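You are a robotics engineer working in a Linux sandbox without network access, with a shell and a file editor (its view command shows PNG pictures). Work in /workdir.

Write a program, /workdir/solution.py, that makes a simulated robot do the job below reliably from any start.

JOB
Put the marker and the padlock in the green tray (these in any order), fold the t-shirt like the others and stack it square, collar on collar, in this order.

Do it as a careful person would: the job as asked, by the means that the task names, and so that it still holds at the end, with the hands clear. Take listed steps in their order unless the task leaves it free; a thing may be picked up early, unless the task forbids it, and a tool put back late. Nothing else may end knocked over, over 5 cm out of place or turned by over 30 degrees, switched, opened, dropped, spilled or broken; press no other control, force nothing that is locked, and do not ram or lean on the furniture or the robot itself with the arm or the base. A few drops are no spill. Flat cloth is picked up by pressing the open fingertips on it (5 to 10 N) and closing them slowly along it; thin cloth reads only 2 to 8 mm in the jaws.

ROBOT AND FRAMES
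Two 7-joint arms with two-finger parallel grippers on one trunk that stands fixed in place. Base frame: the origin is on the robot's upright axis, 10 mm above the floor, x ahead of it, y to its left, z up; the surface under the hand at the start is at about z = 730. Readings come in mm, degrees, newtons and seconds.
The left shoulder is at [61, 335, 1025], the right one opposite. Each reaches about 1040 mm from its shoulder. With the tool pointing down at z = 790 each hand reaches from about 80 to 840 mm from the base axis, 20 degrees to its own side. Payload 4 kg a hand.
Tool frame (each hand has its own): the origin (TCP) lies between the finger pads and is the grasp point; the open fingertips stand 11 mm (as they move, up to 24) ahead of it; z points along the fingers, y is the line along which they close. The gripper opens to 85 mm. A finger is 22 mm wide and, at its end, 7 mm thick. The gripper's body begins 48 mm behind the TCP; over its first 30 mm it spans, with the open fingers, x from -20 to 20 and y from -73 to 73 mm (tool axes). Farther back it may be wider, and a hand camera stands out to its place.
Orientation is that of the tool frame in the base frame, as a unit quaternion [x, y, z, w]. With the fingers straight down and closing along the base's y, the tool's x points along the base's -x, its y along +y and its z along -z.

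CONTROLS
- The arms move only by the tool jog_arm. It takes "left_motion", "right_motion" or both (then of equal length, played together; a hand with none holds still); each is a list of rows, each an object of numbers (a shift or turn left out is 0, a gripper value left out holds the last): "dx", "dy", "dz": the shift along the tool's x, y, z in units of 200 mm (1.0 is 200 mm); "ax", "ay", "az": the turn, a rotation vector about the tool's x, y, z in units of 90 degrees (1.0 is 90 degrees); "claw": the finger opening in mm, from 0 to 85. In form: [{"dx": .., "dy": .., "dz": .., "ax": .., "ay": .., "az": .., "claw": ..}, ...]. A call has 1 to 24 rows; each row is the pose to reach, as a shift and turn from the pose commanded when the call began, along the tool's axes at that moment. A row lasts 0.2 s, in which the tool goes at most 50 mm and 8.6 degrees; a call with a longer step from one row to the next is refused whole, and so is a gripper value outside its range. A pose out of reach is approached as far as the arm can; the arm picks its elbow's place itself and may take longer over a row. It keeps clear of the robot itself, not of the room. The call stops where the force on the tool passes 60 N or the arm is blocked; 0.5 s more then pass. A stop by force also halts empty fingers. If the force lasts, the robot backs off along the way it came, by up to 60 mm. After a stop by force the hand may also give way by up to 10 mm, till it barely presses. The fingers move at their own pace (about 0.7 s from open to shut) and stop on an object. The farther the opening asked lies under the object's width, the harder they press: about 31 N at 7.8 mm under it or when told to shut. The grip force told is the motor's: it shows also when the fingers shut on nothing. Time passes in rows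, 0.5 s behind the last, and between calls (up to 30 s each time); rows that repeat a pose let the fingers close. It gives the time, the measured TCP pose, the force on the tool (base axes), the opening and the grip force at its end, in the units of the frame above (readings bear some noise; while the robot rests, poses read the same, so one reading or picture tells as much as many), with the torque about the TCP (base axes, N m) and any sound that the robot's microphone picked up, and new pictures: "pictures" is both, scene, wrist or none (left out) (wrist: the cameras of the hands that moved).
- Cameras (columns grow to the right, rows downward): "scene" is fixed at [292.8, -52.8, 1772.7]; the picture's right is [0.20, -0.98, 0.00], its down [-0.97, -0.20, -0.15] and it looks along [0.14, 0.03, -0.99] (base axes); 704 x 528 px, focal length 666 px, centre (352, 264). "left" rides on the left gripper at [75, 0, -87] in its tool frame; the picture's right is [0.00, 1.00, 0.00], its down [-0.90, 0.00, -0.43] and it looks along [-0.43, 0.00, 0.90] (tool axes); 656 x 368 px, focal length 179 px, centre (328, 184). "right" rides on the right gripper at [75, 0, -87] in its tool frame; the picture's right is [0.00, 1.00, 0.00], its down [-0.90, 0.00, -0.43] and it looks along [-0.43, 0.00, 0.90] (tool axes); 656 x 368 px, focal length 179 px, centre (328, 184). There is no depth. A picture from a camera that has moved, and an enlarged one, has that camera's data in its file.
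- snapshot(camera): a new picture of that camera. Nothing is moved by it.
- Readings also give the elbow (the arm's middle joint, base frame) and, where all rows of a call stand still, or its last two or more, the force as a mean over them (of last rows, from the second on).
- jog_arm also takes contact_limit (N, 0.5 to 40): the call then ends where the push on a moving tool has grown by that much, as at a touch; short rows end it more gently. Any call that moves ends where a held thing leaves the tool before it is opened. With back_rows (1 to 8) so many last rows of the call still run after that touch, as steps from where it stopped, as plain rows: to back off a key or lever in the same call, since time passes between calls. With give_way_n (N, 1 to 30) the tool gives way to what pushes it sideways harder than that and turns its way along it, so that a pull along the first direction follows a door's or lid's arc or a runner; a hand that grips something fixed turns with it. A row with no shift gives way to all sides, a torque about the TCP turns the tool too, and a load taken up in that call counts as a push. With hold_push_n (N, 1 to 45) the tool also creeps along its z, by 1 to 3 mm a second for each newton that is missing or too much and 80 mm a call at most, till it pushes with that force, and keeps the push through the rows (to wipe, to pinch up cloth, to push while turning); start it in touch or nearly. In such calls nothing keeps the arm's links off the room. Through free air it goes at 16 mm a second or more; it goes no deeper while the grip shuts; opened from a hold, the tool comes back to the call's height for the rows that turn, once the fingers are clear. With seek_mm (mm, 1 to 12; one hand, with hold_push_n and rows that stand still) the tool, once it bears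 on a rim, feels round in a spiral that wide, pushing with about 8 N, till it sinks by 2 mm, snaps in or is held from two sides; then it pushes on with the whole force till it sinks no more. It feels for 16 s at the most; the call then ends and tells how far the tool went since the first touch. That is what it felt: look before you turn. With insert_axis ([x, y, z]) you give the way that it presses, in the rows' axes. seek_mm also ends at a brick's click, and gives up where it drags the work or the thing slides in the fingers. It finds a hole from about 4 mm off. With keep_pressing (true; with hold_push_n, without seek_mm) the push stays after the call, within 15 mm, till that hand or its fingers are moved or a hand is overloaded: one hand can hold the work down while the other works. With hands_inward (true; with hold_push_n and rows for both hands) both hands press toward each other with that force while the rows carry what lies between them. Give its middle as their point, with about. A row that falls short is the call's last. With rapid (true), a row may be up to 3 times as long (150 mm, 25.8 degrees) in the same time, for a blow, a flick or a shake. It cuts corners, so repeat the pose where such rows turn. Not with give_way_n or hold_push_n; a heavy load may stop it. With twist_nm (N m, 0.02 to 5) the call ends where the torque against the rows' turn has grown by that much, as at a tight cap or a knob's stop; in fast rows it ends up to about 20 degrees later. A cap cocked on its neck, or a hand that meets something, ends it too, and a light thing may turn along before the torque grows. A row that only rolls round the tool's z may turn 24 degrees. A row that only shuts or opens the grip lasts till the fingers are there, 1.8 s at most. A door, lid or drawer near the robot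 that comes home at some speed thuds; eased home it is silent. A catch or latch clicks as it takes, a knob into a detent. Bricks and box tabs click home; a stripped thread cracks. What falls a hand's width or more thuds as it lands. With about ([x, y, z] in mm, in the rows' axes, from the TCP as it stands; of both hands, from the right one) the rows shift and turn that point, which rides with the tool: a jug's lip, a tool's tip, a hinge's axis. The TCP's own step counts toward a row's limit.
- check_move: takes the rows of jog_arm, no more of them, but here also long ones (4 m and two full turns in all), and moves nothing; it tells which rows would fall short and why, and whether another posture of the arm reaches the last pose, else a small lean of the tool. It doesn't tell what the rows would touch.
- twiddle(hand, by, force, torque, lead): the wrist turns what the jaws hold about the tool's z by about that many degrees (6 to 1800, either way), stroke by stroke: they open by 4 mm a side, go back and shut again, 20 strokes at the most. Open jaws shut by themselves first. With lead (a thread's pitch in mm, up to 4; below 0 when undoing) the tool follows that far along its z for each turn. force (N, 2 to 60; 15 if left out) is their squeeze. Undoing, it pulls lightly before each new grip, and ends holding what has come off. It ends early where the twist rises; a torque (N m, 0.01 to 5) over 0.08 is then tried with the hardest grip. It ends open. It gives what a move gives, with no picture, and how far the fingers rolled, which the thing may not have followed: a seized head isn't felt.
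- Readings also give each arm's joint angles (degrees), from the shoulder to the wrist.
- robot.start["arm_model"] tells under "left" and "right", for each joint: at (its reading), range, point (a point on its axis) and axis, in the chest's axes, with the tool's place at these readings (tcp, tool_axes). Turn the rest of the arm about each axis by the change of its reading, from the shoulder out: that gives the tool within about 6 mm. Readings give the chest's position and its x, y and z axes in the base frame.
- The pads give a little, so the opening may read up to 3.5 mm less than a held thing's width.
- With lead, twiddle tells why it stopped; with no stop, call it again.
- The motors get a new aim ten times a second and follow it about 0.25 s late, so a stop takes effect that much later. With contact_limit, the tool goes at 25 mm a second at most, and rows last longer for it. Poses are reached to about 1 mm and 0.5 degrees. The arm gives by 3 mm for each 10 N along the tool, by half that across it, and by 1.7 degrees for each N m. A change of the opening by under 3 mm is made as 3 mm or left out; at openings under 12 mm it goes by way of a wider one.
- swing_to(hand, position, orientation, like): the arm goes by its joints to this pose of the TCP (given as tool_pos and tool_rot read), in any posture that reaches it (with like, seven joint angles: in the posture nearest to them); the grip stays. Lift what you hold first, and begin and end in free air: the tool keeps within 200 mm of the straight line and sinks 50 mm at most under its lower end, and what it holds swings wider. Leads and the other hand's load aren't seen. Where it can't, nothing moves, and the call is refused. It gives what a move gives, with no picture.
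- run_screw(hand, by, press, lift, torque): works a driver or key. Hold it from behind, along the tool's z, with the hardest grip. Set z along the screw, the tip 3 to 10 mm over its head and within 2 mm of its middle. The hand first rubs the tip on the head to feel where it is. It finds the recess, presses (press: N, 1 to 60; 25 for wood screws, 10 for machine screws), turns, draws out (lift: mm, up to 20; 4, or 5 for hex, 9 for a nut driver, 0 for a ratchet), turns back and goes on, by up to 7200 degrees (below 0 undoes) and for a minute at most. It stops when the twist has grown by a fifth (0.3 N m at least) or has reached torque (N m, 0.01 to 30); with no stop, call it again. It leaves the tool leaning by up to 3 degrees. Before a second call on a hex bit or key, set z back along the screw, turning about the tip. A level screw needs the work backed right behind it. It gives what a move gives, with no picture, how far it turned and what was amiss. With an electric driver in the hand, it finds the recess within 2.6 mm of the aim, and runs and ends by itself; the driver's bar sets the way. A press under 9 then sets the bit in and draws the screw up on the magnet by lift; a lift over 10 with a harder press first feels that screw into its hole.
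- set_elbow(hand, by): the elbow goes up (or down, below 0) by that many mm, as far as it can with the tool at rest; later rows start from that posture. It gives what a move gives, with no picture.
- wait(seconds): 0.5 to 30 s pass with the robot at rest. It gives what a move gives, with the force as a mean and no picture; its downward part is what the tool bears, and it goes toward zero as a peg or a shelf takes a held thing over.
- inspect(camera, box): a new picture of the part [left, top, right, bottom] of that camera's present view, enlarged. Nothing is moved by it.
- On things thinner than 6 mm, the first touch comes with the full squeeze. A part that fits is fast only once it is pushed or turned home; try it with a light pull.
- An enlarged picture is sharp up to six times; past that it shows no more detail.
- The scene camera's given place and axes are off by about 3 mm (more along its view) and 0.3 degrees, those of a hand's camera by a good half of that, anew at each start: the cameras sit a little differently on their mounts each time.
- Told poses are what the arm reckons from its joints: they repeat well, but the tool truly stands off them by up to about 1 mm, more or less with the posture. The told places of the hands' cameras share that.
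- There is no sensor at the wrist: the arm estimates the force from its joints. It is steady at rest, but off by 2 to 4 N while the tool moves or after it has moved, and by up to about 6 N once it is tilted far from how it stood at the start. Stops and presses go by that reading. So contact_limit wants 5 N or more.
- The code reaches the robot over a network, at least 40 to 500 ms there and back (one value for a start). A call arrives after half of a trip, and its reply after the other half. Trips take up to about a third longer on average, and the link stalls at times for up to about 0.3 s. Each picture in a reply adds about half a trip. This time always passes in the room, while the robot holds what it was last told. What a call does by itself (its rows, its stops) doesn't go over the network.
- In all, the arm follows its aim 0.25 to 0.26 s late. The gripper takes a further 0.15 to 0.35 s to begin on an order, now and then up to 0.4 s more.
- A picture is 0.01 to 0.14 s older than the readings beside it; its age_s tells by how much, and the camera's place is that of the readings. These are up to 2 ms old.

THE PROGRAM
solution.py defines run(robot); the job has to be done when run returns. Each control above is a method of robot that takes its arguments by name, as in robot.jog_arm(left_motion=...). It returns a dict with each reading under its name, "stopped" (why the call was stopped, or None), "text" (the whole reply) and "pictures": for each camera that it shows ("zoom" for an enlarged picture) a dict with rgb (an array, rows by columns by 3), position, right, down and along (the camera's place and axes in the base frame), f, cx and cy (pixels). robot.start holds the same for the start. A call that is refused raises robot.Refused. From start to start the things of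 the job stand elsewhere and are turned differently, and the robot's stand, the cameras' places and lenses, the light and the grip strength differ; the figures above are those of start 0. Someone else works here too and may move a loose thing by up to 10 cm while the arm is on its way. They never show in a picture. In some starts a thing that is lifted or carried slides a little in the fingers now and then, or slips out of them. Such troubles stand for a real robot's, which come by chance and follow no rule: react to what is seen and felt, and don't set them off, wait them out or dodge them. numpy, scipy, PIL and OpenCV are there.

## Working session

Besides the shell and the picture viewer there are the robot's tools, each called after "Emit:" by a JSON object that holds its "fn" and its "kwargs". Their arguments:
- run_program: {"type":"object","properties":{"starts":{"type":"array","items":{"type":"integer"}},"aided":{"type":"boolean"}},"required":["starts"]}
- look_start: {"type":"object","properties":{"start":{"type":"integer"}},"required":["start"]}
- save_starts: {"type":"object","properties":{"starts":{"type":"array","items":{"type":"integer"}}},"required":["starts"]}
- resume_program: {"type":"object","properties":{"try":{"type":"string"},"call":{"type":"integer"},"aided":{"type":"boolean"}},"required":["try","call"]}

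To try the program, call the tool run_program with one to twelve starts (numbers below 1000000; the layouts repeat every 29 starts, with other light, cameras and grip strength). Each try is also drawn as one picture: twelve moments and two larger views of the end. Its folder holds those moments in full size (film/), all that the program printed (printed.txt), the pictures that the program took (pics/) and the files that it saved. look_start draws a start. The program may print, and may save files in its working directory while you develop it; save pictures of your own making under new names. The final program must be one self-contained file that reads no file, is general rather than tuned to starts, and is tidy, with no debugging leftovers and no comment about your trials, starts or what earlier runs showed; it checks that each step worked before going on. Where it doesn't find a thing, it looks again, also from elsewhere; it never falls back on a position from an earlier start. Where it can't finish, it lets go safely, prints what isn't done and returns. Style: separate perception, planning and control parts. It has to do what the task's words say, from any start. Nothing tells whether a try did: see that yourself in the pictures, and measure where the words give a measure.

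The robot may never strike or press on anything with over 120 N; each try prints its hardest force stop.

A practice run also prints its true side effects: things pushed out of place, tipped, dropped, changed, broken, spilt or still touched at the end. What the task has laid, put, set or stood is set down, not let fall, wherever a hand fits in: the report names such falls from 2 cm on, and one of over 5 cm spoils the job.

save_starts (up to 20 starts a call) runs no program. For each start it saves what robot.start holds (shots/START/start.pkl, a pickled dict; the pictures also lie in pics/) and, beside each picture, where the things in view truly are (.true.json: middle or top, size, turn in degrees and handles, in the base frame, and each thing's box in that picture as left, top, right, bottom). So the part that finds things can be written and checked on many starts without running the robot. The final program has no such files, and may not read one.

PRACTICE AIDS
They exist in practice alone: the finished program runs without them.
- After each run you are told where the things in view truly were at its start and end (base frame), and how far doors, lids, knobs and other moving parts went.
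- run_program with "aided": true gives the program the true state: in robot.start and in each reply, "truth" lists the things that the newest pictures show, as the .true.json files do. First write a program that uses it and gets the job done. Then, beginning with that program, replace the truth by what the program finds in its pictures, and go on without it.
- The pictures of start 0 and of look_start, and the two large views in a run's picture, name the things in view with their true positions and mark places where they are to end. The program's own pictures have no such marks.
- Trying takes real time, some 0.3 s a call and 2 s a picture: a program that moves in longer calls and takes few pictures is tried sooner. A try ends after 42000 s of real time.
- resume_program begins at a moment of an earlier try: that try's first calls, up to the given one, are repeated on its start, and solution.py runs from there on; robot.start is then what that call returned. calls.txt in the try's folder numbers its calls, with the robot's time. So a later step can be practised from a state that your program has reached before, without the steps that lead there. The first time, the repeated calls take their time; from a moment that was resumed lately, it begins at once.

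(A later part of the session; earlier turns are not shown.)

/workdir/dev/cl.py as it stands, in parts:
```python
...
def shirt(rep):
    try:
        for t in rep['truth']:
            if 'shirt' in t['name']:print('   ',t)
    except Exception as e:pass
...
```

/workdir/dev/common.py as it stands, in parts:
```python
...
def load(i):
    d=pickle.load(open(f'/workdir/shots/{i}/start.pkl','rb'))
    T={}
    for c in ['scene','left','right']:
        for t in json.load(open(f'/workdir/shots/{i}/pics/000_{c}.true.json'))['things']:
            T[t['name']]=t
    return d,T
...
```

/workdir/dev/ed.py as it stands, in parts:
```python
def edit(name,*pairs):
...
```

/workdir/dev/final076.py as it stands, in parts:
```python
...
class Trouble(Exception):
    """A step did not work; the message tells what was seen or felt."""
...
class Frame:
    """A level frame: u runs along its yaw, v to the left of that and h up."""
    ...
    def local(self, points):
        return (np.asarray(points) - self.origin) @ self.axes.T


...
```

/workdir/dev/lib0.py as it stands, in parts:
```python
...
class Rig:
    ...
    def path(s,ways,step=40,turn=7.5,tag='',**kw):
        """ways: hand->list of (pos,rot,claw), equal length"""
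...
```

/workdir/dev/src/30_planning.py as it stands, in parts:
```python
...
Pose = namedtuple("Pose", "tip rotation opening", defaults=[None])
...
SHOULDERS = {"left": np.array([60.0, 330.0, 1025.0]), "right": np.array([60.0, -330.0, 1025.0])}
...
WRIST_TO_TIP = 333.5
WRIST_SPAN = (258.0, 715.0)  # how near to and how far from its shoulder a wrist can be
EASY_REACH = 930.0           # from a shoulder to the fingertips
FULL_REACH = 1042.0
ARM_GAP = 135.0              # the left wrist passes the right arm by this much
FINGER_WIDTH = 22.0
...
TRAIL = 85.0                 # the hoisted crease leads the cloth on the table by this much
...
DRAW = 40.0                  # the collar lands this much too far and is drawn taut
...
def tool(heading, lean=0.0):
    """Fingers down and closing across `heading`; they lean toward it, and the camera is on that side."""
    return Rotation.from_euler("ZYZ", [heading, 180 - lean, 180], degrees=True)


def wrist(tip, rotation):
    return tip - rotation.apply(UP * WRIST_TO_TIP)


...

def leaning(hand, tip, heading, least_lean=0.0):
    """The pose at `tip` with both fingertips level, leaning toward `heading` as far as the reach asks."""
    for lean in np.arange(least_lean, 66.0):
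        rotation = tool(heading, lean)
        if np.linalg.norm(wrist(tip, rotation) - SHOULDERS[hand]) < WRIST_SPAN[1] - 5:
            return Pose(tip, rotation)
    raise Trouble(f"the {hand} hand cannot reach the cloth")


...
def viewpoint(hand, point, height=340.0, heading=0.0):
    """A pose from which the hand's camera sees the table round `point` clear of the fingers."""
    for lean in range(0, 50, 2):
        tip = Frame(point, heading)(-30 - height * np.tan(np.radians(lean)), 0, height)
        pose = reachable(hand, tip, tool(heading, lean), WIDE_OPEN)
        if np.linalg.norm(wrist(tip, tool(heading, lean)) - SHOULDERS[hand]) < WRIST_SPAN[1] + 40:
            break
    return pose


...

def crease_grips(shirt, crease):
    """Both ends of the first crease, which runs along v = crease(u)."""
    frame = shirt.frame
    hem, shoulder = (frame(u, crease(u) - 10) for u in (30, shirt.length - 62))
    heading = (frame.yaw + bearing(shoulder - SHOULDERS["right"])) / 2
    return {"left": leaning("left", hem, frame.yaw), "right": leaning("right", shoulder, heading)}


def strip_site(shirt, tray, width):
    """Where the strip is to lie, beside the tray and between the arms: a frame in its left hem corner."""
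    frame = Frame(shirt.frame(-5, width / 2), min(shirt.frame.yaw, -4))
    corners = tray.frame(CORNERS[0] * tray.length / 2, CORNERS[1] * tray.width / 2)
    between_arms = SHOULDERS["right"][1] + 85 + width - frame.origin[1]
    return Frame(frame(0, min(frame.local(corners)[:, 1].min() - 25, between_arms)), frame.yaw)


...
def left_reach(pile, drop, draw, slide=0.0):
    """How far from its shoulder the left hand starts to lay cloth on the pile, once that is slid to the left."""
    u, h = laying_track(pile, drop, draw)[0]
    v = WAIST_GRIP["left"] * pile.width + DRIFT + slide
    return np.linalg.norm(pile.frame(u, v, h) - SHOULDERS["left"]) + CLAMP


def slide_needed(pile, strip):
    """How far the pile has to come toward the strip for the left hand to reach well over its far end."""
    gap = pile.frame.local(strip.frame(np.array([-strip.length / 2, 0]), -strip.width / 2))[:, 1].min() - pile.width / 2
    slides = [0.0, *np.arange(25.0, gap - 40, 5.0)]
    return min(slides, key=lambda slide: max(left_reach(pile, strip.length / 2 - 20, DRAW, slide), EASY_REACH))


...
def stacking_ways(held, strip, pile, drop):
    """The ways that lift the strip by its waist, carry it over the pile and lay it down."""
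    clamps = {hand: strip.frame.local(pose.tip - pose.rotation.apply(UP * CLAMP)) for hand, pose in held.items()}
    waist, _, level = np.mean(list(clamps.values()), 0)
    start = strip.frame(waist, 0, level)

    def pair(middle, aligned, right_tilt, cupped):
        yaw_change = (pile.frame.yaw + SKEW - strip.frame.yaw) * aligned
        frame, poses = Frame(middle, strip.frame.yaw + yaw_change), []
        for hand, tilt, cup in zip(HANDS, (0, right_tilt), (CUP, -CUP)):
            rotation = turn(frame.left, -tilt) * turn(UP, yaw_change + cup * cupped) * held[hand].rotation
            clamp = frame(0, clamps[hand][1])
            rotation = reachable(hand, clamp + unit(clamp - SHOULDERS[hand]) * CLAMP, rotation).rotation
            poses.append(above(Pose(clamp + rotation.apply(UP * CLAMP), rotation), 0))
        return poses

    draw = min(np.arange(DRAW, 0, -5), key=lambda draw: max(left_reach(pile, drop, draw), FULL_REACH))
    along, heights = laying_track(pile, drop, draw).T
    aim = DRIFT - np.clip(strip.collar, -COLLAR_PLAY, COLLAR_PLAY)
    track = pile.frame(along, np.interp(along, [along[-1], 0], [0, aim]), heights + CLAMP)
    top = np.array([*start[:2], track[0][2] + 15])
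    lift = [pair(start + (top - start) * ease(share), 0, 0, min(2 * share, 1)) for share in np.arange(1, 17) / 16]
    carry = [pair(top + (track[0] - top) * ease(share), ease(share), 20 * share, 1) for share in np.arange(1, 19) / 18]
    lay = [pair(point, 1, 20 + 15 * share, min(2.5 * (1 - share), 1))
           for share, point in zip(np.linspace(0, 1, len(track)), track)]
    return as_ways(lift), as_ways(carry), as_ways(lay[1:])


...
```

Emit:
{"fn": "run_program", "kwargs": {"starts": [548,549,550,551,552,553,554,555,556,557,558,559]}}

```text
start 548: the program ran to its end; ended at 129 s after 55 calls; force stops 0; side effects: none; picture: runs/076_start548/film.png
truly, at the start (base frame, mm): marker middle [496.0, 68.0, 758.0], turned -16.0 degrees; finds top [659.0, 134.0, 752.0], turned -86.0 degrees; padlock middle [438.0, 209.0, 756.0], turned 79.0 degrees; blue t-shirt middle [820.0, -246.0, 751.0], its own corners (two of the hem, then the upper outer ends) [[471.0, -519.0, 750.0], [437.0, -23.0, 750.0], [978.0, 127.0, 750.0], [1027.0, -595.0, 750.0]], the middle of its top edge [1133.0, -225.0, 750.0], 100% lying open; green tray middle [659.0, 134.0, 763.0], turned -86.0 degrees
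truly, at the end (base frame, mm): marker middle [639.0, 123.0, 762.0], turned -86.0 degrees; finds top [659.0, 134.0, 752.0], turned -86.0 degrees; padlock middle [671.0, 173.0, 760.0], turned 4.0 degrees; blue t-shirt middle [821.0, -244.0, 751.0], its own corners (two of the hem, then the upper outer ends) [[473.0, -517.0, 750.0], [440.0, -26.0, 750.0], [980.0, 124.0, 759.0], [1026.0, -593.0, 750.0]], the middle of its top edge [1133.0, -223.0, 750.0], 100% lying open
Not done: folding and stacking the t-shirt (the right hand cannot reach the cloth).

start 549: the program ran to its end; ended at 224 s after 97 calls; force stops 0; side effects: none; picture: runs/076_start549/film.png
truly, at the start (base frame, mm): marker middle [333.0, 241.0, 756.0], turned -25.0 degrees; finds top [502.0, 266.0, 751.0], turned -93.0 degrees; padlock middle [332.0, 390.0, 755.0], turned 74.0 degrees; blue t-shirt middle [614.0, -132.0, 749.0], its own corners (two of the hem, then the upper outer ends) [[233.0, -359.0, 749.0], [262.0, 138.0, 749.0], [817.0, 219.0, 748.0], [775.0, -504.0, 748.0]], the middle of its top edge [926.0, -150.0, 749.0], 100% lying open; green tray middle [502.0, 266.0, 762.0], turned -93.0 degrees
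truly, at the end (base frame, mm): marker middle [475.0, 260.0, 761.0], turned -94.0 degrees; finds top [502.0, 266.0, 751.0], turned -93.0 degrees; padlock middle [521.0, 307.0, 759.0], turned -4.0 degrees; blue t-shirt middle [386.0, -554.0, 801.0], its own corners (two of the hem, then the upper outer ends) [[522.0, -537.0, 796.0], [548.0, -623.0, 791.0], [453.0, -495.0, 803.0], [465.0, -570.0, 796.0]], the middle of its top edge [562.0, -544.0, 788.0], 25% lying open; folded blue t-shirt middle [390.0, -555.0, 776.0], turned -89.0 degrees; folded blue t-shirt middle [405.0, -552.0, 756.0], turned -91.0 degrees; green tray middle [502.0, 266.0, 762.0], turned -93.0 degrees

start 550: the program ran to its end; ended at 243 s after 97 calls; force stops 0; side effects: none; picture: runs/076_start550/film.png
truly, at the start (base frame, mm): marker middle [400.0, 103.0, 744.0], turned -12.0 degrees; finds top [564.0, 202.0, 739.0], turned -93.0 degrees; padlock middle [444.0, 210.0, 743.0], turned -18.0 degrees; blue t-shirt middle [680.0, -194.0, 737.0], its own corners (two of the hem, then the upper outer ends) [[300.0, -424.0, 736.0], [325.0, 73.0, 736.0], [880.0, 158.0, 736.0], [843.0, -565.0, 736.0]], the middle of its top edge [992.0, -210.0, 736.0], 100% lying open; green tray middle [564.0, 202.0, 750.0], turned -93.0 degrees
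truly, at the end (base frame, mm): marker middle [541.0, 190.0, 748.0], turned -93.0 degrees; finds top [565.0, 202.0, 739.0], turned -93.0 degrees; padlock middle [581.0, 239.0, 747.0], turned -3.0 degrees; blue t-shirt middle [448.0, -652.0, 788.0], its own corners (two of the hem, then the upper outer ends) [[573.0, -626.0, 783.0], [594.0, -700.0, 784.0], [533.0, -632.0, 796.0], [521.0, -657.0, 779.0]], the middle of its top edge [626.0, -652.0, 776.0], 26% lying open; green tray middle [565.0, 202.0, 750.0], turned -93.0 degrees; folded blue t-shirt middle [459.0, -652.0, 764.0], turned -89.0 degrees; folded blue t-shirt middle [474.0, -647.0, 744.0], turned -90.0 degrees

start 551: the program ran to its end; ended at 239 s after 99 calls; force stops 0; side effects: none; picture: runs/076_start551/film.png
truly, at the start (base frame, mm): marker middle [413.0, 58.0, 744.0], turned -25.0 degrees; finds top [553.0, 100.0, 739.0], turned -91.0 degrees; padlock middle [413.0, 250.0, 743.0], turned -57.0 degrees; blue t-shirt middle [683.0, -291.0, 737.0], its own corners (two of the hem, then the upper outer ends) [[313.0, -536.0, 737.0], [319.0, -39.0, 737.0], [870.0, 68.0, 736.0], [861.0, -656.0, 736.0]], the middle of its top edge [997.0, -295.0, 736.0], 100% lying open; green tray middle [553.0, 100.0, 750.0], turned -91.0 degrees
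truly, at the end (base frame, mm): marker middle [526.0, 89.0, 749.0], turned -91.0 degrees; finds top [553.0, 100.0, 739.0], turned -91.0 degrees; padlock middle [566.0, 140.0, 747.0], turned 180.0 degrees; blue t-shirt middle [473.0, -737.0, 788.0], its own corners (two of the hem, then the upper outer ends) [[604.0, -709.0, 782.0], [628.0, -768.0, 783.0], [549.0, -698.0, 799.0], [569.0, -778.0, 795.0]], the middle of its top edge [647.0, -726.0, 776.0], 26% lying open; green tray middle [553.0, 100.0, 750.0], turned -91.0 degrees

start 552: the program ran to its end; ended at 223 s after 97 calls; force stops 0; side effects: none; picture: runs/076_start552/film.png
truly, at the start (base frame, mm): marker middle [473.0, 297.0, 750.0], turned -158.0 degrees; finds top [528.0, 100.0, 744.0], turned -93.0 degrees; padlock middle [325.0, 147.0, 748.0], turned -35.0 degrees; blue t-shirt middle [643.0, -297.0, 742.0], its own corners (two of the hem, then the upper outer ends) [[264.0, -526.0, 742.0], [289.0, -30.0, 742.0], [843.0, 56.0, 742.0], [807.0, -667.0, 741.0]], the middle of its top edge [956.0, -312.0, 742.0], 100% lying open; green tray middle [528.0, 100.0, 755.0], turned -93.0 degrees
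truly, at the end (base frame, mm): marker middle [504.0, 118.0, 754.0], turned 87.0 degrees; finds top [528.0, 100.0, 744.0], turned -93.0 degrees; padlock middle [540.0, 62.0, 752.0], turned -3.0 degrees; blue t-shirt middle [418.0, -713.0, 794.0], its own corners (two of the hem, then the upper outer ends) [[543.0, -690.0, 783.0], [575.0, -797.0, 789.0], [496.0, -664.0, 806.0], [497.0, -789.0, 796.0]], the middle of its top edge [591.0, -699.0, 781.0], 26% lying open; green tray middle [528.0, 100.0, 755.0], turned -93.0 degrees

start 553: the program ran to its end; ended at 222 s after 97 calls; force stops 0; side effects: none; picture: runs/076_start553/film.png
truly, at the start (base frame, mm): marker middle [310.0, 31.0, 747.0], turned 15.0 degrees; finds top [488.0, 136.0, 742.0], turned -84.0 degrees; padlock middle [349.0, 279.0, 746.0], turned 116.0 degrees; blue t-shirt middle [662.0, -239.0, 740.0], its own corners (two of the hem, then the upper outer ends) [[322.0, -524.0, 739.0], [271.0, -29.0, 739.0], [806.0, 140.0, 739.0], [880.0, -580.0, 739.0]], the middle of its top edge [974.0, -207.0, 739.0], 100% lying open; green tray middle [488.0, 136.0, 753.0], turned -84.0 degrees
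truly, at the end (base frame, mm): marker middle [452.0, 124.0, 752.0], turned -84.0 degrees; finds top [488.0, 136.0, 742.0], turned -84.0 degrees; padlock middle [498.0, 178.0, 750.0], turned 6.0 degrees; blue t-shirt middle [515.0, -696.0, 790.0], its own corners (two of the hem, then the upper outer ends) [[647.0, -647.0, 781.0], [682.0, -730.0, 783.0], [588.0, -658.0, 800.0], [602.0, -706.0, 786.0]], the middle of its top edge [685.0, -678.0, 779.0], 27% lying open; green tray middle [488.0, 136.0, 753.0], turned -84.0 degrees

start 554: the program ran to its end; ended at 237 s after 104 calls; force stops 0; side effects: none; picture: runs/076_start554/film.png
truly, at the start (base frame, mm): marker middle [382.0, 4.0, 741.0], turned 7.0 degrees; finds top [581.0, 47.0, 735.0], turned -97.0 degrees; padlock middle [512.0, 231.0, 739.0], turned 52.0 degrees; blue t-shirt middle [668.0, -356.0, 733.0], its own corners (two of the hem, then the upper outer ends) [[273.0, -559.0, 733.0], [333.0, -65.0, 733.0], [892.0, -18.0, 733.0], [805.0, -737.0, 732.0]], the middle of its top edge [979.0, -394.0, 733.0], 100% lying open; green tray middle [581.0, 47.0, 746.0], turned -97.0 degrees
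truly, at the end (base frame, mm): marker middle [612.0, 33.0, 745.0], turned -101.0 degrees; finds top [581.0, 47.0, 735.0], turned -97.0 degrees; padlock middle [572.0, 86.0, 743.0], turned -7.0 degrees; blue t-shirt middle [421.0, -761.0, 784.0], its own corners (two of the hem, then the upper outer ends) [[590.0, -700.0, 772.0], [576.0, -847.0, 778.0], [488.0, -705.0, 796.0], [486.0, -791.0, 779.0]], the middle of its top edge [595.0, -766.0, 772.0], 26% lying open; green tray middle [581.0, 47.0, 746.0], turned -97.0 degrees
Trying again: the fingers did not come down beside the padlock.

start 555: the program ran to its end; ended at 290 s after 113 calls; force stops 0; side effects: none; picture: runs/076_start555/film.png
truly, at the start (base frame, mm): marker middle [391.0, 90.0, 747.0], turned 2.0 degrees; finds top [548.0, 136.0, 741.0], turned -92.0 degrees; padlock middle [430.0, 198.0, 745.0], turned 48.0 degrees; blue t-shirt middle [667.0, -259.0, 740.0], its own corners (two of the hem, then the upper outer ends) [[290.0, -493.0, 739.0], [310.0, 4.0, 739.0], [864.0, 95.0, 739.0], [834.0, -629.0, 739.0]], the middle of its top edge [980.0, -273.0, 739.0], 100% lying open; green tray middle [548.0, 136.0, 752.0], turned -92.0 degrees
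truly, at the end (base frame, mm): marker middle [587.0, 125.0, 751.0], turned -93.0 degrees; finds top [563.0, 135.0, 741.0], turned -92.0 degrees; padlock middle [550.0, 175.0, 749.0], turned -4.0 degrees; blue t-shirt middle [441.0, -694.0, 792.0], its own corners (two of the hem, then the upper outer ends) [[579.0, -663.0, 789.0], [599.0, -758.0, 793.0], [506.0, -652.0, 796.0], [518.0, -749.0, 794.0]], the middle of its top edge [619.0, -700.0, 778.0], 26% lying open; green tray middle [563.0, 135.0, 752.0], turned -92.0 degrees
Trying again: what was held slipped out of the fingers.

start 556: the program ran to its end; ended at 252 s after 97 calls; force stops 0; side effects: none; picture: runs/076_start556/film.png
truly, at the start (base frame, mm): marker middle [364.0, 292.0, 752.0], turned -151.0 degrees; finds top [514.0, 214.0, 746.0], turned -90.0 degrees; padlock middle [398.0, 140.0, 750.0], turned -86.0 degrees; blue t-shirt middle [651.0, -175.0, 744.0], its own corners (two of the hem, then the upper outer ends) [[285.0, -426.0, 744.0], [282.0, 71.0, 744.0], [831.0, 188.0, 744.0], [836.0, -536.0, 744.0]], the middle of its top edge [964.0, -173.0, 744.0], 100% lying open; green tray middle [514.0, 214.0, 757.0], turned -90.0 degrees
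truly, at the end (base frame, mm): marker middle [490.0, 226.0, 756.0], turned 90.0 degrees; finds top [514.0, 214.0, 746.0], turned -90.0 degrees; padlock middle [528.0, 171.0, 754.0], turned -180.0 degrees; blue t-shirt middle [452.0, -611.0, 796.0], its own corners (two of the hem, then the upper outer ends) [[573.0, -565.0, 799.0], [622.0, -653.0, 788.0], [535.0, -587.0, 807.0], [526.0, -613.0, 787.0]], the middle of its top edge [628.0, -595.0, 783.0], 27% lying open; green tray middle [514.0, 214.0, 757.0], turned -90.0 degrees; folded blue t-shirt middle [460.0, -610.0, 772.0], turned -84.0 degrees; folded blue t-shirt middle [475.0, -603.0, 751.0], turned -86.0 degrees

start 557: the program ran to its end; ended at 210 s after 97 calls; force stops 0; side effects: none; picture: runs/076_start557/film.png
truly, at the start (base frame, mm): marker middle [335.0, 127.0, 740.0], turned -10.0 degrees; finds top [522.0, 230.0, 735.0], turned -85.0 degrees; padlock middle [356.0, 250.0, 739.0], turned 133.0 degrees; blue t-shirt middle [688.0, -148.0, 733.0], its own corners (two of the hem, then the upper outer ends) [[341.0, -426.0, 733.0], [302.0, 70.0, 733.0], [841.0, 227.0, 732.0], [898.0, -495.0, 732.0]], the middle of its top edge [1000.0, -124.0, 733.0], 100% lying open; green tray middle [522.0, 230.0, 746.0], turned -85.0 degrees
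truly, at the end (base frame, mm): marker middle [499.0, 219.0, 744.0], turned -86.0 degrees; finds top [522.0, 230.0, 735.0], turned -85.0 degrees; padlock middle [533.0, 272.0, 743.0], turned 4.0 degrees; blue t-shirt middle [516.0, -597.0, 784.0], its own corners (two of the hem, then the upper outer ends) [[645.0, -539.0, 777.0], [676.0, -634.0, 777.0], [580.0, -535.0, 797.0], [599.0, -626.0, 778.0]], the middle of its top edge [692.0, -567.0, 772.0], 26% lying open; green tray middle [522.0, 230.0, 746.0], turned -85.0 degrees; folded blue t-shirt middle [522.0, -594.0, 760.0], turned -83.0 degrees; folded blue t-shirt middle [537.0, -590.0, 740.0], turned -84.0 degrees

start 558: the program ran to its end; ended at 214 s after 98 calls; force stops 0; side effects: none; picture: runs/076_start558/film.png
truly, at the start (base frame, mm): marker middle [364.0, 250.0, 756.0], turned 7.0 degrees; finds top [531.0, 302.0, 750.0], turned -86.0 degrees; padlock middle [400.0, 337.0, 754.0], turned 138.0 degrees; blue t-shirt middle [691.0, -78.0, 749.0], its own corners (two of the hem, then the upper outer ends) [[341.0, -350.0, 748.0], [308.0, 146.0, 748.0], [849.0, 295.0, 748.0], [897.0, -427.0, 748.0]], the middle of its top edge [1004.0, -57.0, 748.0], 100% lying open; green tray middle [531.0, 302.0, 761.0], turned -86.0 degrees
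truly, at the end (base frame, mm): marker middle [508.0, 293.0, 760.0], turned -87.0 degrees; finds top [531.0, 302.0, 750.0], turned -86.0 degrees; padlock middle [544.0, 347.0, 758.0], turned -176.0 degrees; blue t-shirt middle [510.0, -527.0, 799.0], its own corners (two of the hem, then the upper outer ends) [[653.0, -473.0, 792.0], [665.0, -575.0, 793.0], [586.0, -488.0, 808.0], [604.0, -566.0, 797.0]], the middle of its top edge [683.0, -517.0, 787.0], 26% lying open; folded blue t-shirt middle [520.0, -519.0, 776.0], turned -85.0 degrees; folded blue t-shirt middle [537.0, -517.0, 755.0], turned -87.0 degrees; green tray middle [531.0, 302.0, 761.0], turned -86.0 degrees

start 559: the program ran to its end; ended at 222 s after 97 calls; force stops 0; side effects: none; picture: runs/076_start559/film.png
truly, at the start (base frame, mm): marker middle [450.0, 163.0, 754.0], turned -1.0 degrees; finds top [611.0, 155.0, 748.0], turned -97.0 degrees; padlock middle [503.0, 260.0, 752.0], turned -59.0 degrees; blue t-shirt middle [698.0, -249.0, 746.0], its own corners (two of the hem, then the upper outer ends) [[304.0, -451.0, 746.0], [363.0, 43.0, 746.0], [923.0, 89.0, 746.0], [836.0, -630.0, 746.0]], the middle of its top edge [1009.0, -286.0, 746.0], 100% lying open; green tray middle [611.0, 155.0, 759.0], turned -97.0 degrees
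truly, at the end (base frame, mm): marker middle [585.0, 146.0, 758.0], turned -97.0 degrees; finds top [611.0, 155.0, 748.0], turned -97.0 degrees; padlock middle [629.0, 190.0, 756.0], turned 173.0 degrees; blue t-shirt middle [437.0, -656.0, 798.0], its own corners (two of the hem, then the upper outer ends) [[573.0, -637.0, 789.0], [592.0, -744.0, 789.0], [511.0, -605.0, 808.0], [517.0, -700.0, 791.0]], the middle of its top edge [611.0, -666.0, 785.0], 26% lying open; folded blue t-shirt middle [445.0, -654.0, 774.0], turned -94.0 degrees; green tray middle [611.0, 155.0, 759.0], turned -97.0 degrees; folded blue t-shirt middle [461.0, -652.0, 753.0], turned -95.0 degrees
```

```bash
cd /workdir && python dev/fin4.py 076 | tail -14
```

```text
multiprocessing.pool.RemoteTraceback: 
"""
Traceback (most recent call last):
  File "/workdir/dev/fin4.py", line 16, in one
    im=np.ascontiguousarray(np.hstack([ortho(after[0],o[2]+8,o,f.ahead,f.left,(-210,210),(0,190),1,False),ortho(after[1],o[2]+8,o,f.ahead,f.left,(-210,210),(-190,0),1,False)]))
                                                                                                                ~~~~~^^^
IndexError: list index out of range
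"""

The above exception was the direct cause of the following exception:

Traceback (most recent call last):
  File "/workdir/dev/fin4.py", line 19, in <module>
    R=Pool(4).map(one,sorted(sum([glob.glob(f'runs/{a}*') for a in sys.argv[1:]],[])))
IndexError: list index out of range
```

View /workdir/out/o.png

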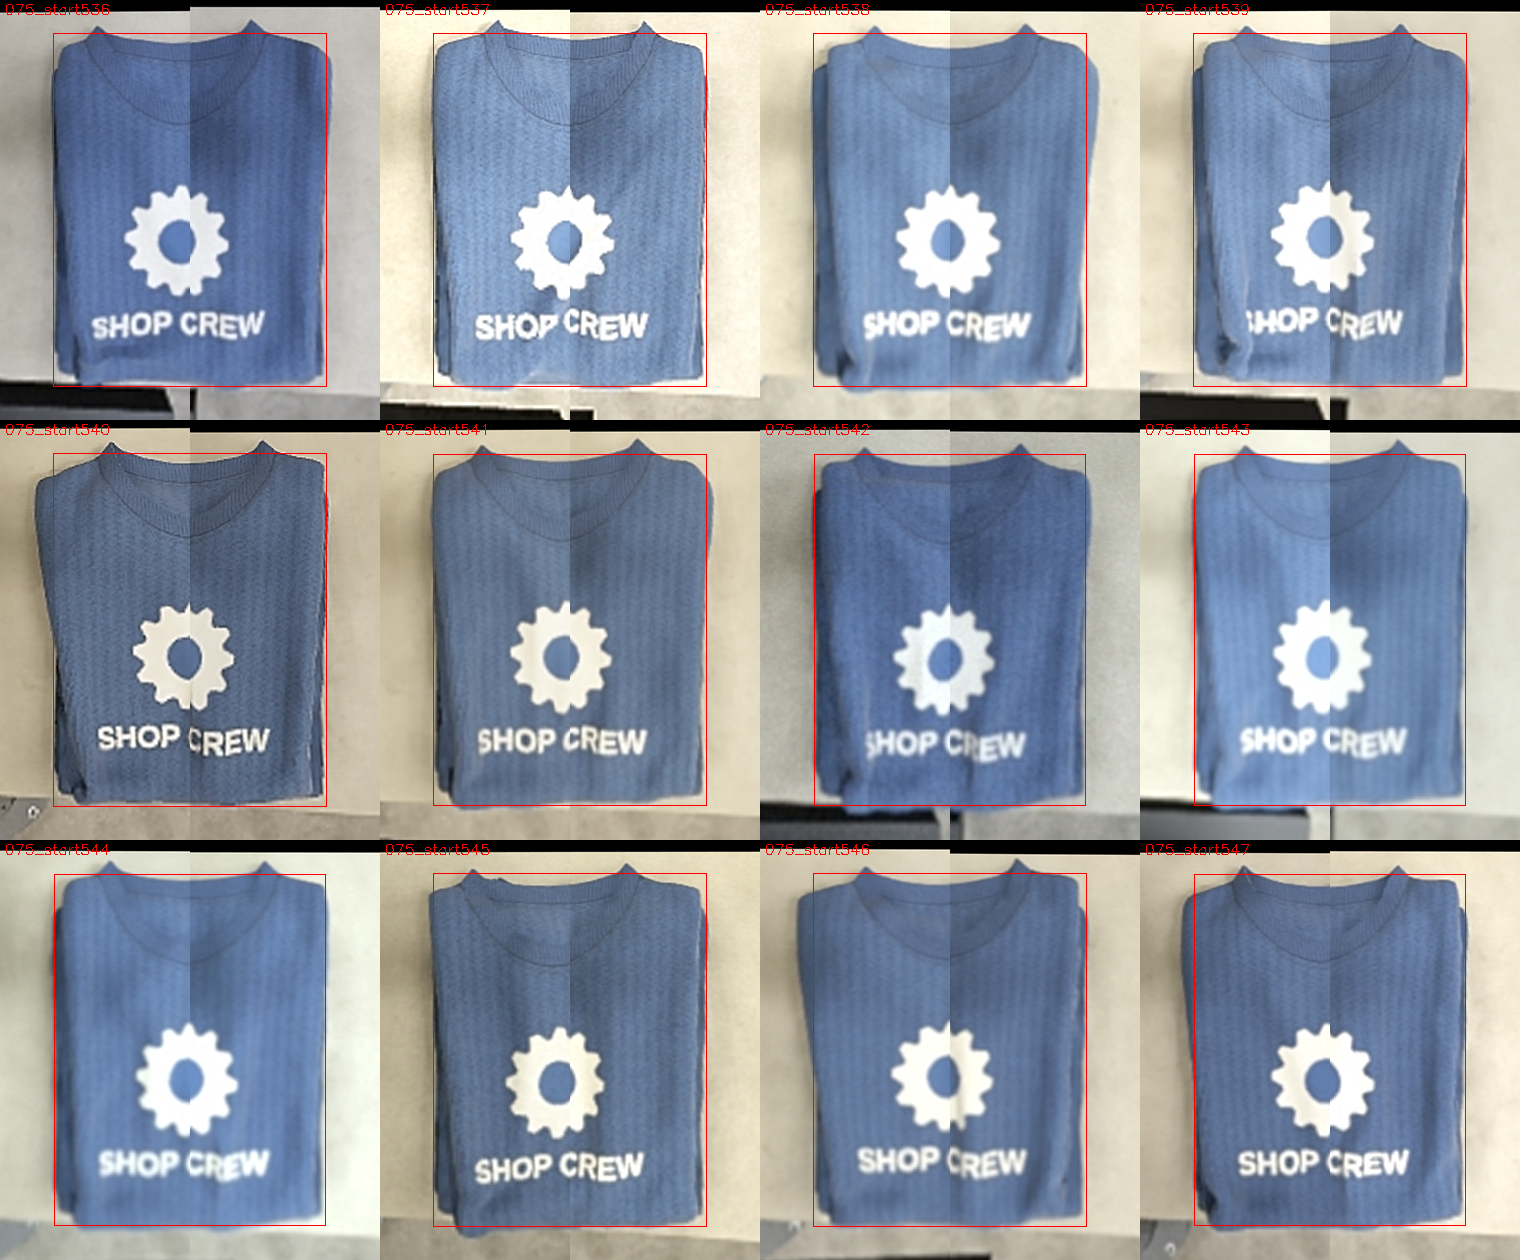

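```bash
cd /workdir && python dev/fin4.py 076_start549 076_start55 | tail -14; ls shots | wc -l; ls shots | tr '\n' ' '; cp out/o.png out/o1.png; python -c "
import cv2
im=cv2.imread('out/o1.png');cv2.imwrite('out/o1.png',cv2.resize(im,None,fx=.7,fy=.7,interpolation=cv2.INTER_AREA))"
```

```text
549 strip w 256 collar  -1 pyaw -0 | over L  2 R  0 far 14 | collar  10 span 151
550 strip w 261 collar -11 pyaw  1 | over L  5 R  6 far 10 | collar  -1 span 151
551 strip w 257 collar  -3 pyaw  2 | over L 11 R -0 far 10 | collar   9 span 152
552 strip w 247 collar   2 pyaw -1 | over L  5 R  1 far  9 | collar  16 span 153
553 strip w 260 collar   4 pyaw  8 | over L  0 R 17 far  7 | collar -14 span 154
554 strip w 268 collar   3 pyaw -3 | over L  5 R  4 far 10 | collar   6 span 148
555 strip w 260 collar  -6 pyaw -1 | over L  4 R -1 far 12 | collar   1 span 151
556 strip w 267 collar  -5 pyaw  6 | over L  6 R  2 far 11 | collar  -1 span 154
557 strip w 256 collar   4 pyaw  7 | over L  1 R  4 far 14 | collar   7 span 152
558 strip w 258 collar  -1 pyaw  4 | over L  1 R 18 far  7 | collar -11 span 152
559 strip w 260 collar  -4 pyaw -5 | over L  2 R  8 far  8 | collar   1 span 151
41
0 1 10 11 12 13 14 15 16 17 18 19 2 20 21 22 23 24 25 26 27 28 3 31 36 39 4 41 46 5 53 6 60 65 68 7 70 75 8 82 9 
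```

View /workdir/out/o1.png

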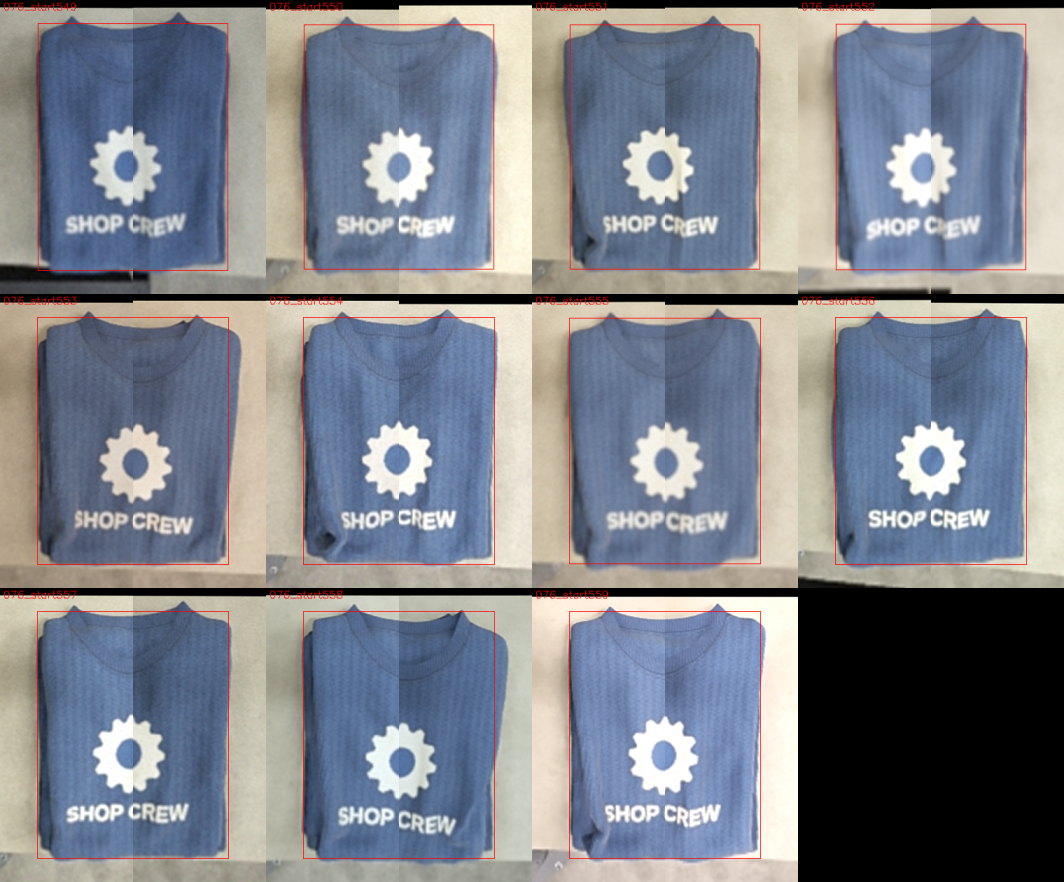

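View /workdir/runs/076_start548/film.png

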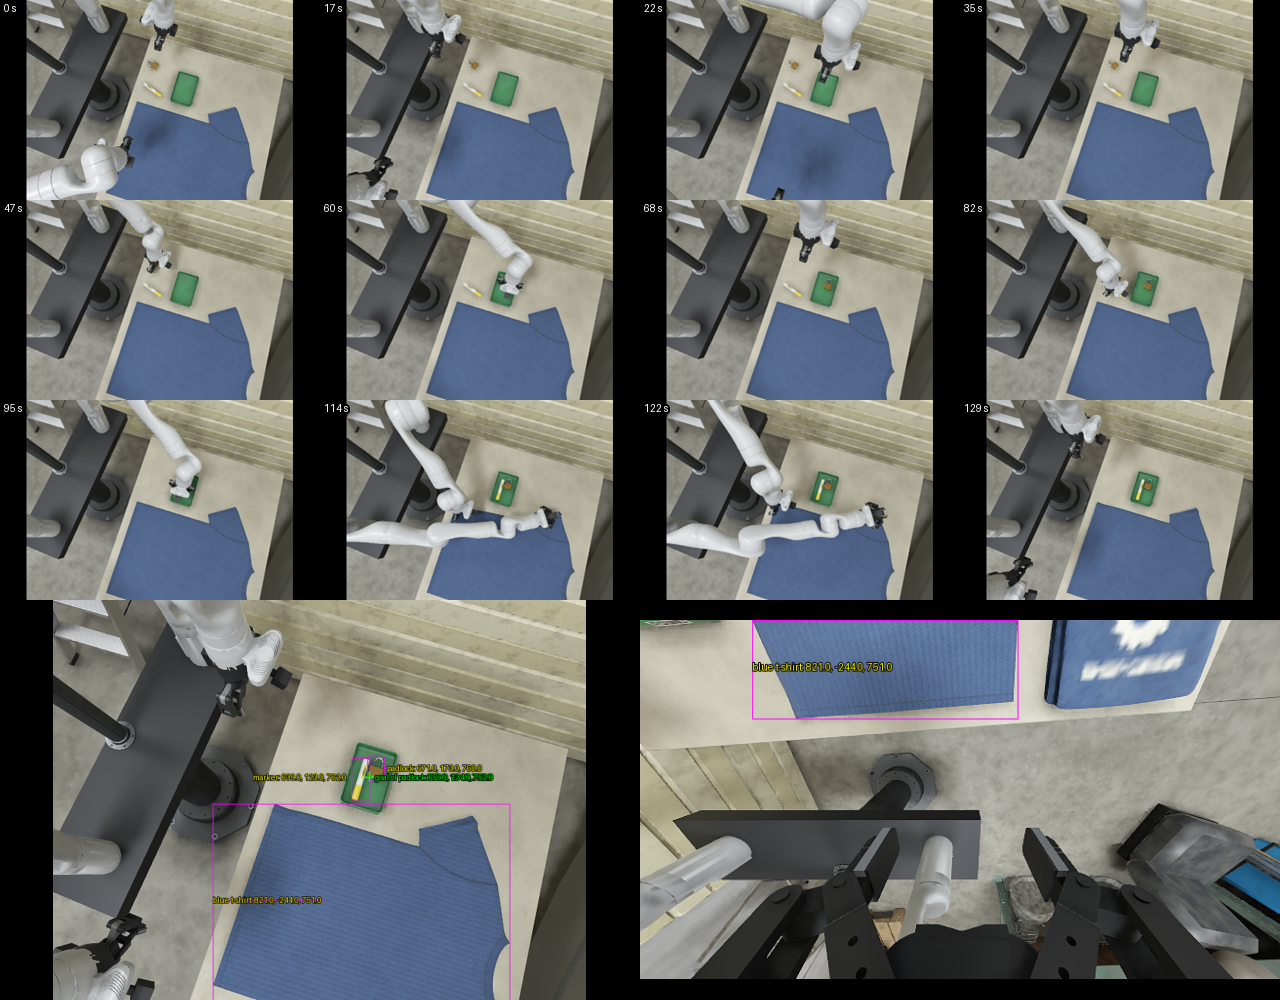

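Emit:
{"fn": "save_starts", "kwargs": {"starts": [548,577,606,635,664,693,722,751,780,809,838,867,896,925,954,983,1012,1041,1070,1099]}}

```text
shots/548: start.pkl, pics/000_scene.true.json, pics/000_right.true.json, pics/000_left.true.json
shots/577: start.pkl, pics/000_scene.true.json, pics/000_right.true.json, pics/000_left.true.json
shots/606: start.pkl, pics/000_scene.true.json, pics/000_right.true.json, pics/000_left.true.json
shots/635: start.pkl, pics/000_scene.true.json, pics/000_right.true.json, pics/000_left.true.json
shots/664: start.pkl, pics/000_scene.true.json, pics/000_right.true.json, pics/000_left.true.json
shots/693: start.pkl, pics/000_scene.true.json, pics/000_right.true.json, pics/000_left.true.json
shots/722: start.pkl, pics/000_scene.true.json, pics/000_right.true.json, pics/000_left.true.json
shots/751: start.pkl, pics/000_scene.true.json, pics/000_right.true.json, pics/000_left.true.json
shots/780: start.pkl, pics/000_scene.true.json, pics/000_right.true.json, pics/000_left.true.json
shots/809: start.pkl, pics/000_scene.true.json, pics/000_right.true.json, pics/000_left.true.json
shots/838: start.pkl, pics/000_scene.true.json, pics/000_right.true.json, pics/000_left.true.json
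shots/867: start.pkl, pics/000_scene.true.json, pics/000_right.true.json, pics/000_left.true.json
shots/896: start.pkl, pics/000_scene.true.json, pics/000_right.true.json, pics/000_left.true.json
shots/925: start.pkl, pics/000_scene.true.json, pics/000_right.true.json, pics/000_left.true.json
shots/954: start.pkl, pics/000_scene.true.json, pics/000_right.true.json, pics/000_left.true.json
shots/983: start.pkl, pics/000_scene.true.json, pics/000_right.true.json, pics/000_left.true.json
shots/1012: start.pkl, pics/000_scene.true.json, pics/000_right.true.json, pics/000_left.true.json
shots/1041: start.pkl, pics/000_scene.true.json, pics/000_right.true.json, pics/000_left.true.json
shots/1070: start.pkl, pics/000_scene.true.json, pics/000_right.true.json, pics/000_left.true.json
shots/1099: start.pkl, pics/000_scene.true.json, pics/000_right.true.json, pics/000_left.true.json
```

```bash
cd /workdir && python - <<'E'
import json,glob,os
d=json.load(open('shots/548/pics/000_scene.true.json'));print(str(d)[:600])
for s in sorted(map(int,os.listdir('shots')),key=lambda s:(s%29,s)):
    d=json.load(open(f'shots/{s}/pics/000_scene.true.json'))
    d=d if isinstance(d,list) else d.get('things',d)
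    t=[x for x in d if x['name']=='green tray'][0]
    print(s,[round(v) for v in t['middle']],end='; ')
E
```

```text
{'time_s': 0.0, 'things': [{'name': 'marker', 'centre': [496.0, 68.0, 758.0], 'size': [120.0, 19.0, 19.0], 'yaw': -16.0, 'tilt': 0, 'foot_top_z': [748.0, 767.0], 'box': [309, 218, 358, 257]}, {'name': 'finds', 'top': [659.0, 134.0, 752.0], 'size': [174.0, 114.0], 'yaw': -86.0}, {'name': 'padlock', 'centre': [438.0, 209.0, 756.0], 'size': [40.0, 65.0, 16.0], 'yaw': 79.0, 'tilt': 0, 'foot_top_z': [748.0, 764.0], 'box': [320, 159, 349, 185]}, {'name': 'blue t-shirt', 'centre': [820.0, -246.0, 751.0], 'corners': [[437.0, -23.0, 750.0], [471.0, -519.0, 750.0], [1018.0, -606.0, 750.0], [968.0, 136.0Traceback (most recent call last):
  File "<stdin>", line 7, in <module>
KeyError: 'middle'
```

```bash
cd /workdir && cat > dev/stands.py <<'E'
import json,glob,os,collections
D=collections.defaultdict(list)
for s in sorted(map(int,os.listdir('shots'))):
    d=json.load(open(f'shots/{s}/pics/000_scene.true.json'))['things']
    t=[x for x in d if x['name']=='finds'][0]
    D[(s%29,round(t['top'][0]),round(t['top'][1]),t['yaw']+90)].append((s,round(t['top'][2])))
for k in sorted(D):print(k,' '.join('%d:%d'%x for x in D[k]))
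E
python dev/stands.py
```

```text
(0, 553, 100, -1.0) 0:734
(1, 528, 100, -3.0) 1:737
(2, 488, 136, 6.0) 60:744
(2, 543, 91, 6.0) 2:738 31:735
(3, 581, 47, -7.0) 3:745
(4, 548, 136, -2.0) 4:749
(5, 514, 214, 0.0) 5:738
(6, 522, 230, 5.0) 6:745
(7, 531, 302, 4.0) 7:745 36:745 65:744
(8, 611, 155, -7.0) 8:744
(9, 475, 200, -1.0) 9:741
(10, 536, 299, 1.0) 10:736 39:741 68:747
(11, 527, 163, 0.0) 11:735
(12, 530, 196, 4.0) 12:736 41:737 70:744
(13, 532, 221, -4.0) 13:736
(14, 474, 264, 0.0) 14:751
(15, 495, 196, 0.0) 15:736
(16, 504, 232, 7.0) 16:742
(17, 493, 263, -1.0) 17:753 46:752 75:738
(18, 575, 166, -5.0) 18:739
(19, 492, 190, 4.0) 19:740
(20, 488, 278, -2.0) 20:735
(21, 469, 234, -1.0) 21:736
(22, 552, 131, -4.0) 22:745
(23, 519, 281, 4.0) 23:748
(24, 562, 257, -5.0) 24:734 53:738 82:734
(25, 624, 110, -5.0) 25:752
(26, 506, 173, 4.0) 26:738 577:742 606:749 635:738 751:740 780:737 809:746 838:748 867:744 896:747 925:735 954:737 1012:741 1041:746 1070:749 1099:738
(26, 659, 134, 4.0) 548:752 664:752 693:752 722:752 983:752
(27, 502, 266, -3.0) 27:749
(28, 564, 202, -3.0) 28:752
```

```bash
cd /workdir && python - <<'E'
import sys;sys.path.insert(0,'dev')
from ed import edit
edit('30_planning.py',
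('FULL_REACH = 1042.0\n','PINCH_REACH = 1028.0\nFULL_REACH = 1042.0\n'),
('''def leaning(hand, tip, heading, least_lean=0.0):
    """The pose at `tip` with both fingertips level, leaning toward `heading` as far as the reach asks."""
    for lean in np.arange(least_lean, 66.0):
        rotation = tool(heading, lean)
        if np.linalg.norm(wrist(tip, rotation) - SHOULDERS[hand]) < WRIST_SPAN[1] - 5:
            return Pose(tip, rotation)
    raise Trouble(f"the {hand} hand cannot reach the cloth")
''','''def overreach(hand, tip, reach):
    return max(np.linalg.norm(tip - SHOULDERS[hand]) - reach, 0.0)


def leaning(hand, tip, heading, least_lean=0.0):
    """The pose at `tip` with both fingertips level, leaning toward `heading` as far as the reach asks."""
    if overreach(hand, tip, WRIST_SPAN[1] + WRIST_TO_TIP):
        raise Trouble(f"the {hand} hand cannot reach the cloth")
    for lean in np.arange(least_lean, 66.0):
        if not overreach(hand, wrist(tip, tool(heading, lean)), WRIST_SPAN[1] - 5):
            break
    return Pose(tip, tool(heading, lean))
'''),
('''        if np.linalg.norm(wrist(tip, tool(heading, lean)) - SHOULDERS[hand]) < WRIST_SPAN[1] + 40:''',
'''        if not overreach(hand, wrist(tip, tool(heading, lean)), WRIST_SPAN[1] + 40):'''),
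('''def crease_grips(shirt, crease):''','''def shoulder_station(shirt):
    """How far from the hem the right hand takes the first crease: at the shoulder, or as near to it as it reaches."""
    u = shirt.length - 62
    return u - overreach("right", shirt.frame(u, shirt.width / 4), PINCH_REACH)


def crease_grips(shirt, crease):'''),
('for u in (30, shirt.length - 62))','for u in (30, shoulder_station(shirt)))'),
('''    return Frame(frame(0, min(frame.local(corners)[:, 1].min() - 25, between_arms)), frame.yaw)
''','''    site = Frame(frame(0, min(frame.local(corners)[:, 1].min() - 25, between_arms)), frame.yaw)
    return Frame(site(-overreach("right", site(shoulder_station(shirt), TRAIL, width), PINCH_REACH), 0), site.yaw)
'''),
('''    slides = [0.0, *np.arange(25.0, gap - 40, 5.0)]
    return min(slides, key=lambda slide: max(left_reach(pile, strip.length / 2 - 20, DRAW, slide), EASY_REACH))''',
'''    drop = strip.length / 2 - 20
    margin = 40 if left_reach(pile, drop, DRAW, gap - 40) < FULL_REACH else 10
    slides = [0.0, *np.arange(25.0, gap - margin, 5.0)]
    return min(slides, key=lambda slide: max(left_reach(pile, drop, DRAW, slide), EASY_REACH))'''),
('np.arange(DRAW, 0, -5)','np.arange(DRAW, -20, -5)'))
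E
python dev/final.py
```

```text
undefined set()
unused {None, 'run', '__init__', '_', '__call__'}
1208 lines; long: []
```

Emit:
{"fn": "run_program", "kwargs": {"starts": [548,664,693]}}

```text
start 548: the program ran to its end; ended at 279 s after 102 calls; force stops 0; side effects: none; picture: runs/078_start548/film.png
truly, at the start (base frame, mm): marker middle [496.0, 68.0, 758.0], turned -16.0 degrees; finds top [659.0, 134.0, 752.0], turned -86.0 degrees; padlock middle [438.0, 209.0, 756.0], turned 79.0 degrees; blue t-shirt middle [820.0, -246.0, 751.0], its own corners (two of the hem, then the upper outer ends) [[471.0, -519.0, 750.0], [437.0, -23.0, 750.0], [978.0, 127.0, 750.0], [1027.0, -595.0, 750.0]], the middle of its top edge [1133.0, -225.0, 750.0], 100% lying open; green tray middle [659.0, 134.0, 763.0], turned -86.0 degrees
truly, at the end (base frame, mm): marker middle [636.0, 122.0, 762.0], turned -86.0 degrees; finds top [659.0, 133.0, 752.0], turned -86.0 degrees; padlock middle [672.0, 173.0, 760.0], turned 4.0 degrees; blue t-shirt middle [640.0, -725.0, 803.0], its own corners (two of the hem, then the upper outer ends) [[791.0, -688.0, 792.0], [786.0, -753.0, 801.0], [714.0, -675.0, 821.0], [717.0, -755.0, 795.0]], the middle of its top edge [814.0, -708.0, 789.0], 26% lying open

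start 664: the program ran to its end; ended at 238 s after 101 calls; force stops 0; side effects: none; picture: runs/078_start664/film.png
truly, at the start (base frame, mm): marker middle [496.0, 68.0, 758.0], turned -16.0 degrees; finds top [659.0, 134.0, 752.0], turned -86.0 degrees; padlock middle [438.0, 209.0, 756.0], turned 79.0 degrees; blue t-shirt middle [820.0, -246.0, 751.0], its own corners (two of the hem, then the upper outer ends) [[471.0, -519.0, 750.0], [437.0, -23.0, 750.0], [978.0, 127.0, 750.0], [1027.0, -595.0, 750.0]], the middle of its top edge [1133.0, -225.0, 750.0], 100% lying open; green tray middle [659.0, 134.0, 763.0], turned -86.0 degrees
truly, at the end (base frame, mm): marker middle [641.0, 122.0, 762.0], turned -86.0 degrees; finds top [661.0, 134.0, 752.0], turned -86.0 degrees; padlock middle [676.0, 175.0, 760.0], turned 3.0 degrees; blue t-shirt middle [650.0, -716.0, 800.0], its own corners (two of the hem, then the upper outer ends) [[802.0, -670.0, 790.0], [815.0, -764.0, 793.0], [725.0, -666.0, 805.0], [748.0, -759.0, 795.0]], the middle of its top edge [821.0, -695.0, 789.0], 27% lying open

start 693: the program ran to its end; ended at 153 s after 75 calls; force stops 0; side effects: wj tee is still touched; picture: runs/078_start693/film.png
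truly, at the start (base frame, mm): marker middle [496.0, 68.0, 758.0], turned -16.0 degrees; finds top [659.0, 134.0, 752.0], turned -86.0 degrees; padlock middle [438.0, 209.0, 756.0], turned 79.0 degrees; blue t-shirt middle [820.0, -246.0, 751.0], its own corners (two of the hem, then the upper outer ends) [[471.0, -519.0, 750.0], [437.0, -23.0, 750.0], [978.0, 127.0, 750.0], [1027.0, -595.0, 750.0]], the middle of its top edge [1133.0, -225.0, 750.0], 100% lying open; green tray middle [659.0, 134.0, 763.0], turned -86.0 degrees
truly, at the end (base frame, mm): marker middle [634.0, 123.0, 762.0], turned -87.0 degrees; finds top [659.0, 134.0, 752.0], turned -86.0 degrees; padlock middle [670.0, 175.0, 760.0], turned 3.0 degrees; blue t-shirt middle [805.0, -19.0, 838.0], its own corners (two of the hem, then the upper outer ends) [[436.0, -53.0, 750.0], [447.0, -26.0, 907.0], [987.0, -44.0, 774.0], [975.0, -192.0, 750.0]], the middle of its top edge [1112.0, 3.0, 850.0], 29% lying open; green tray middle [659.0, 134.0, 763.0], turned -86.0 degrees
Not done: folding and stacking the t-shirt (a hand fell 276 mm short of its aim).
Not done: leaving the pile square in its place, with the hands clear (a hand fell 149 mm short of its aim).
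```

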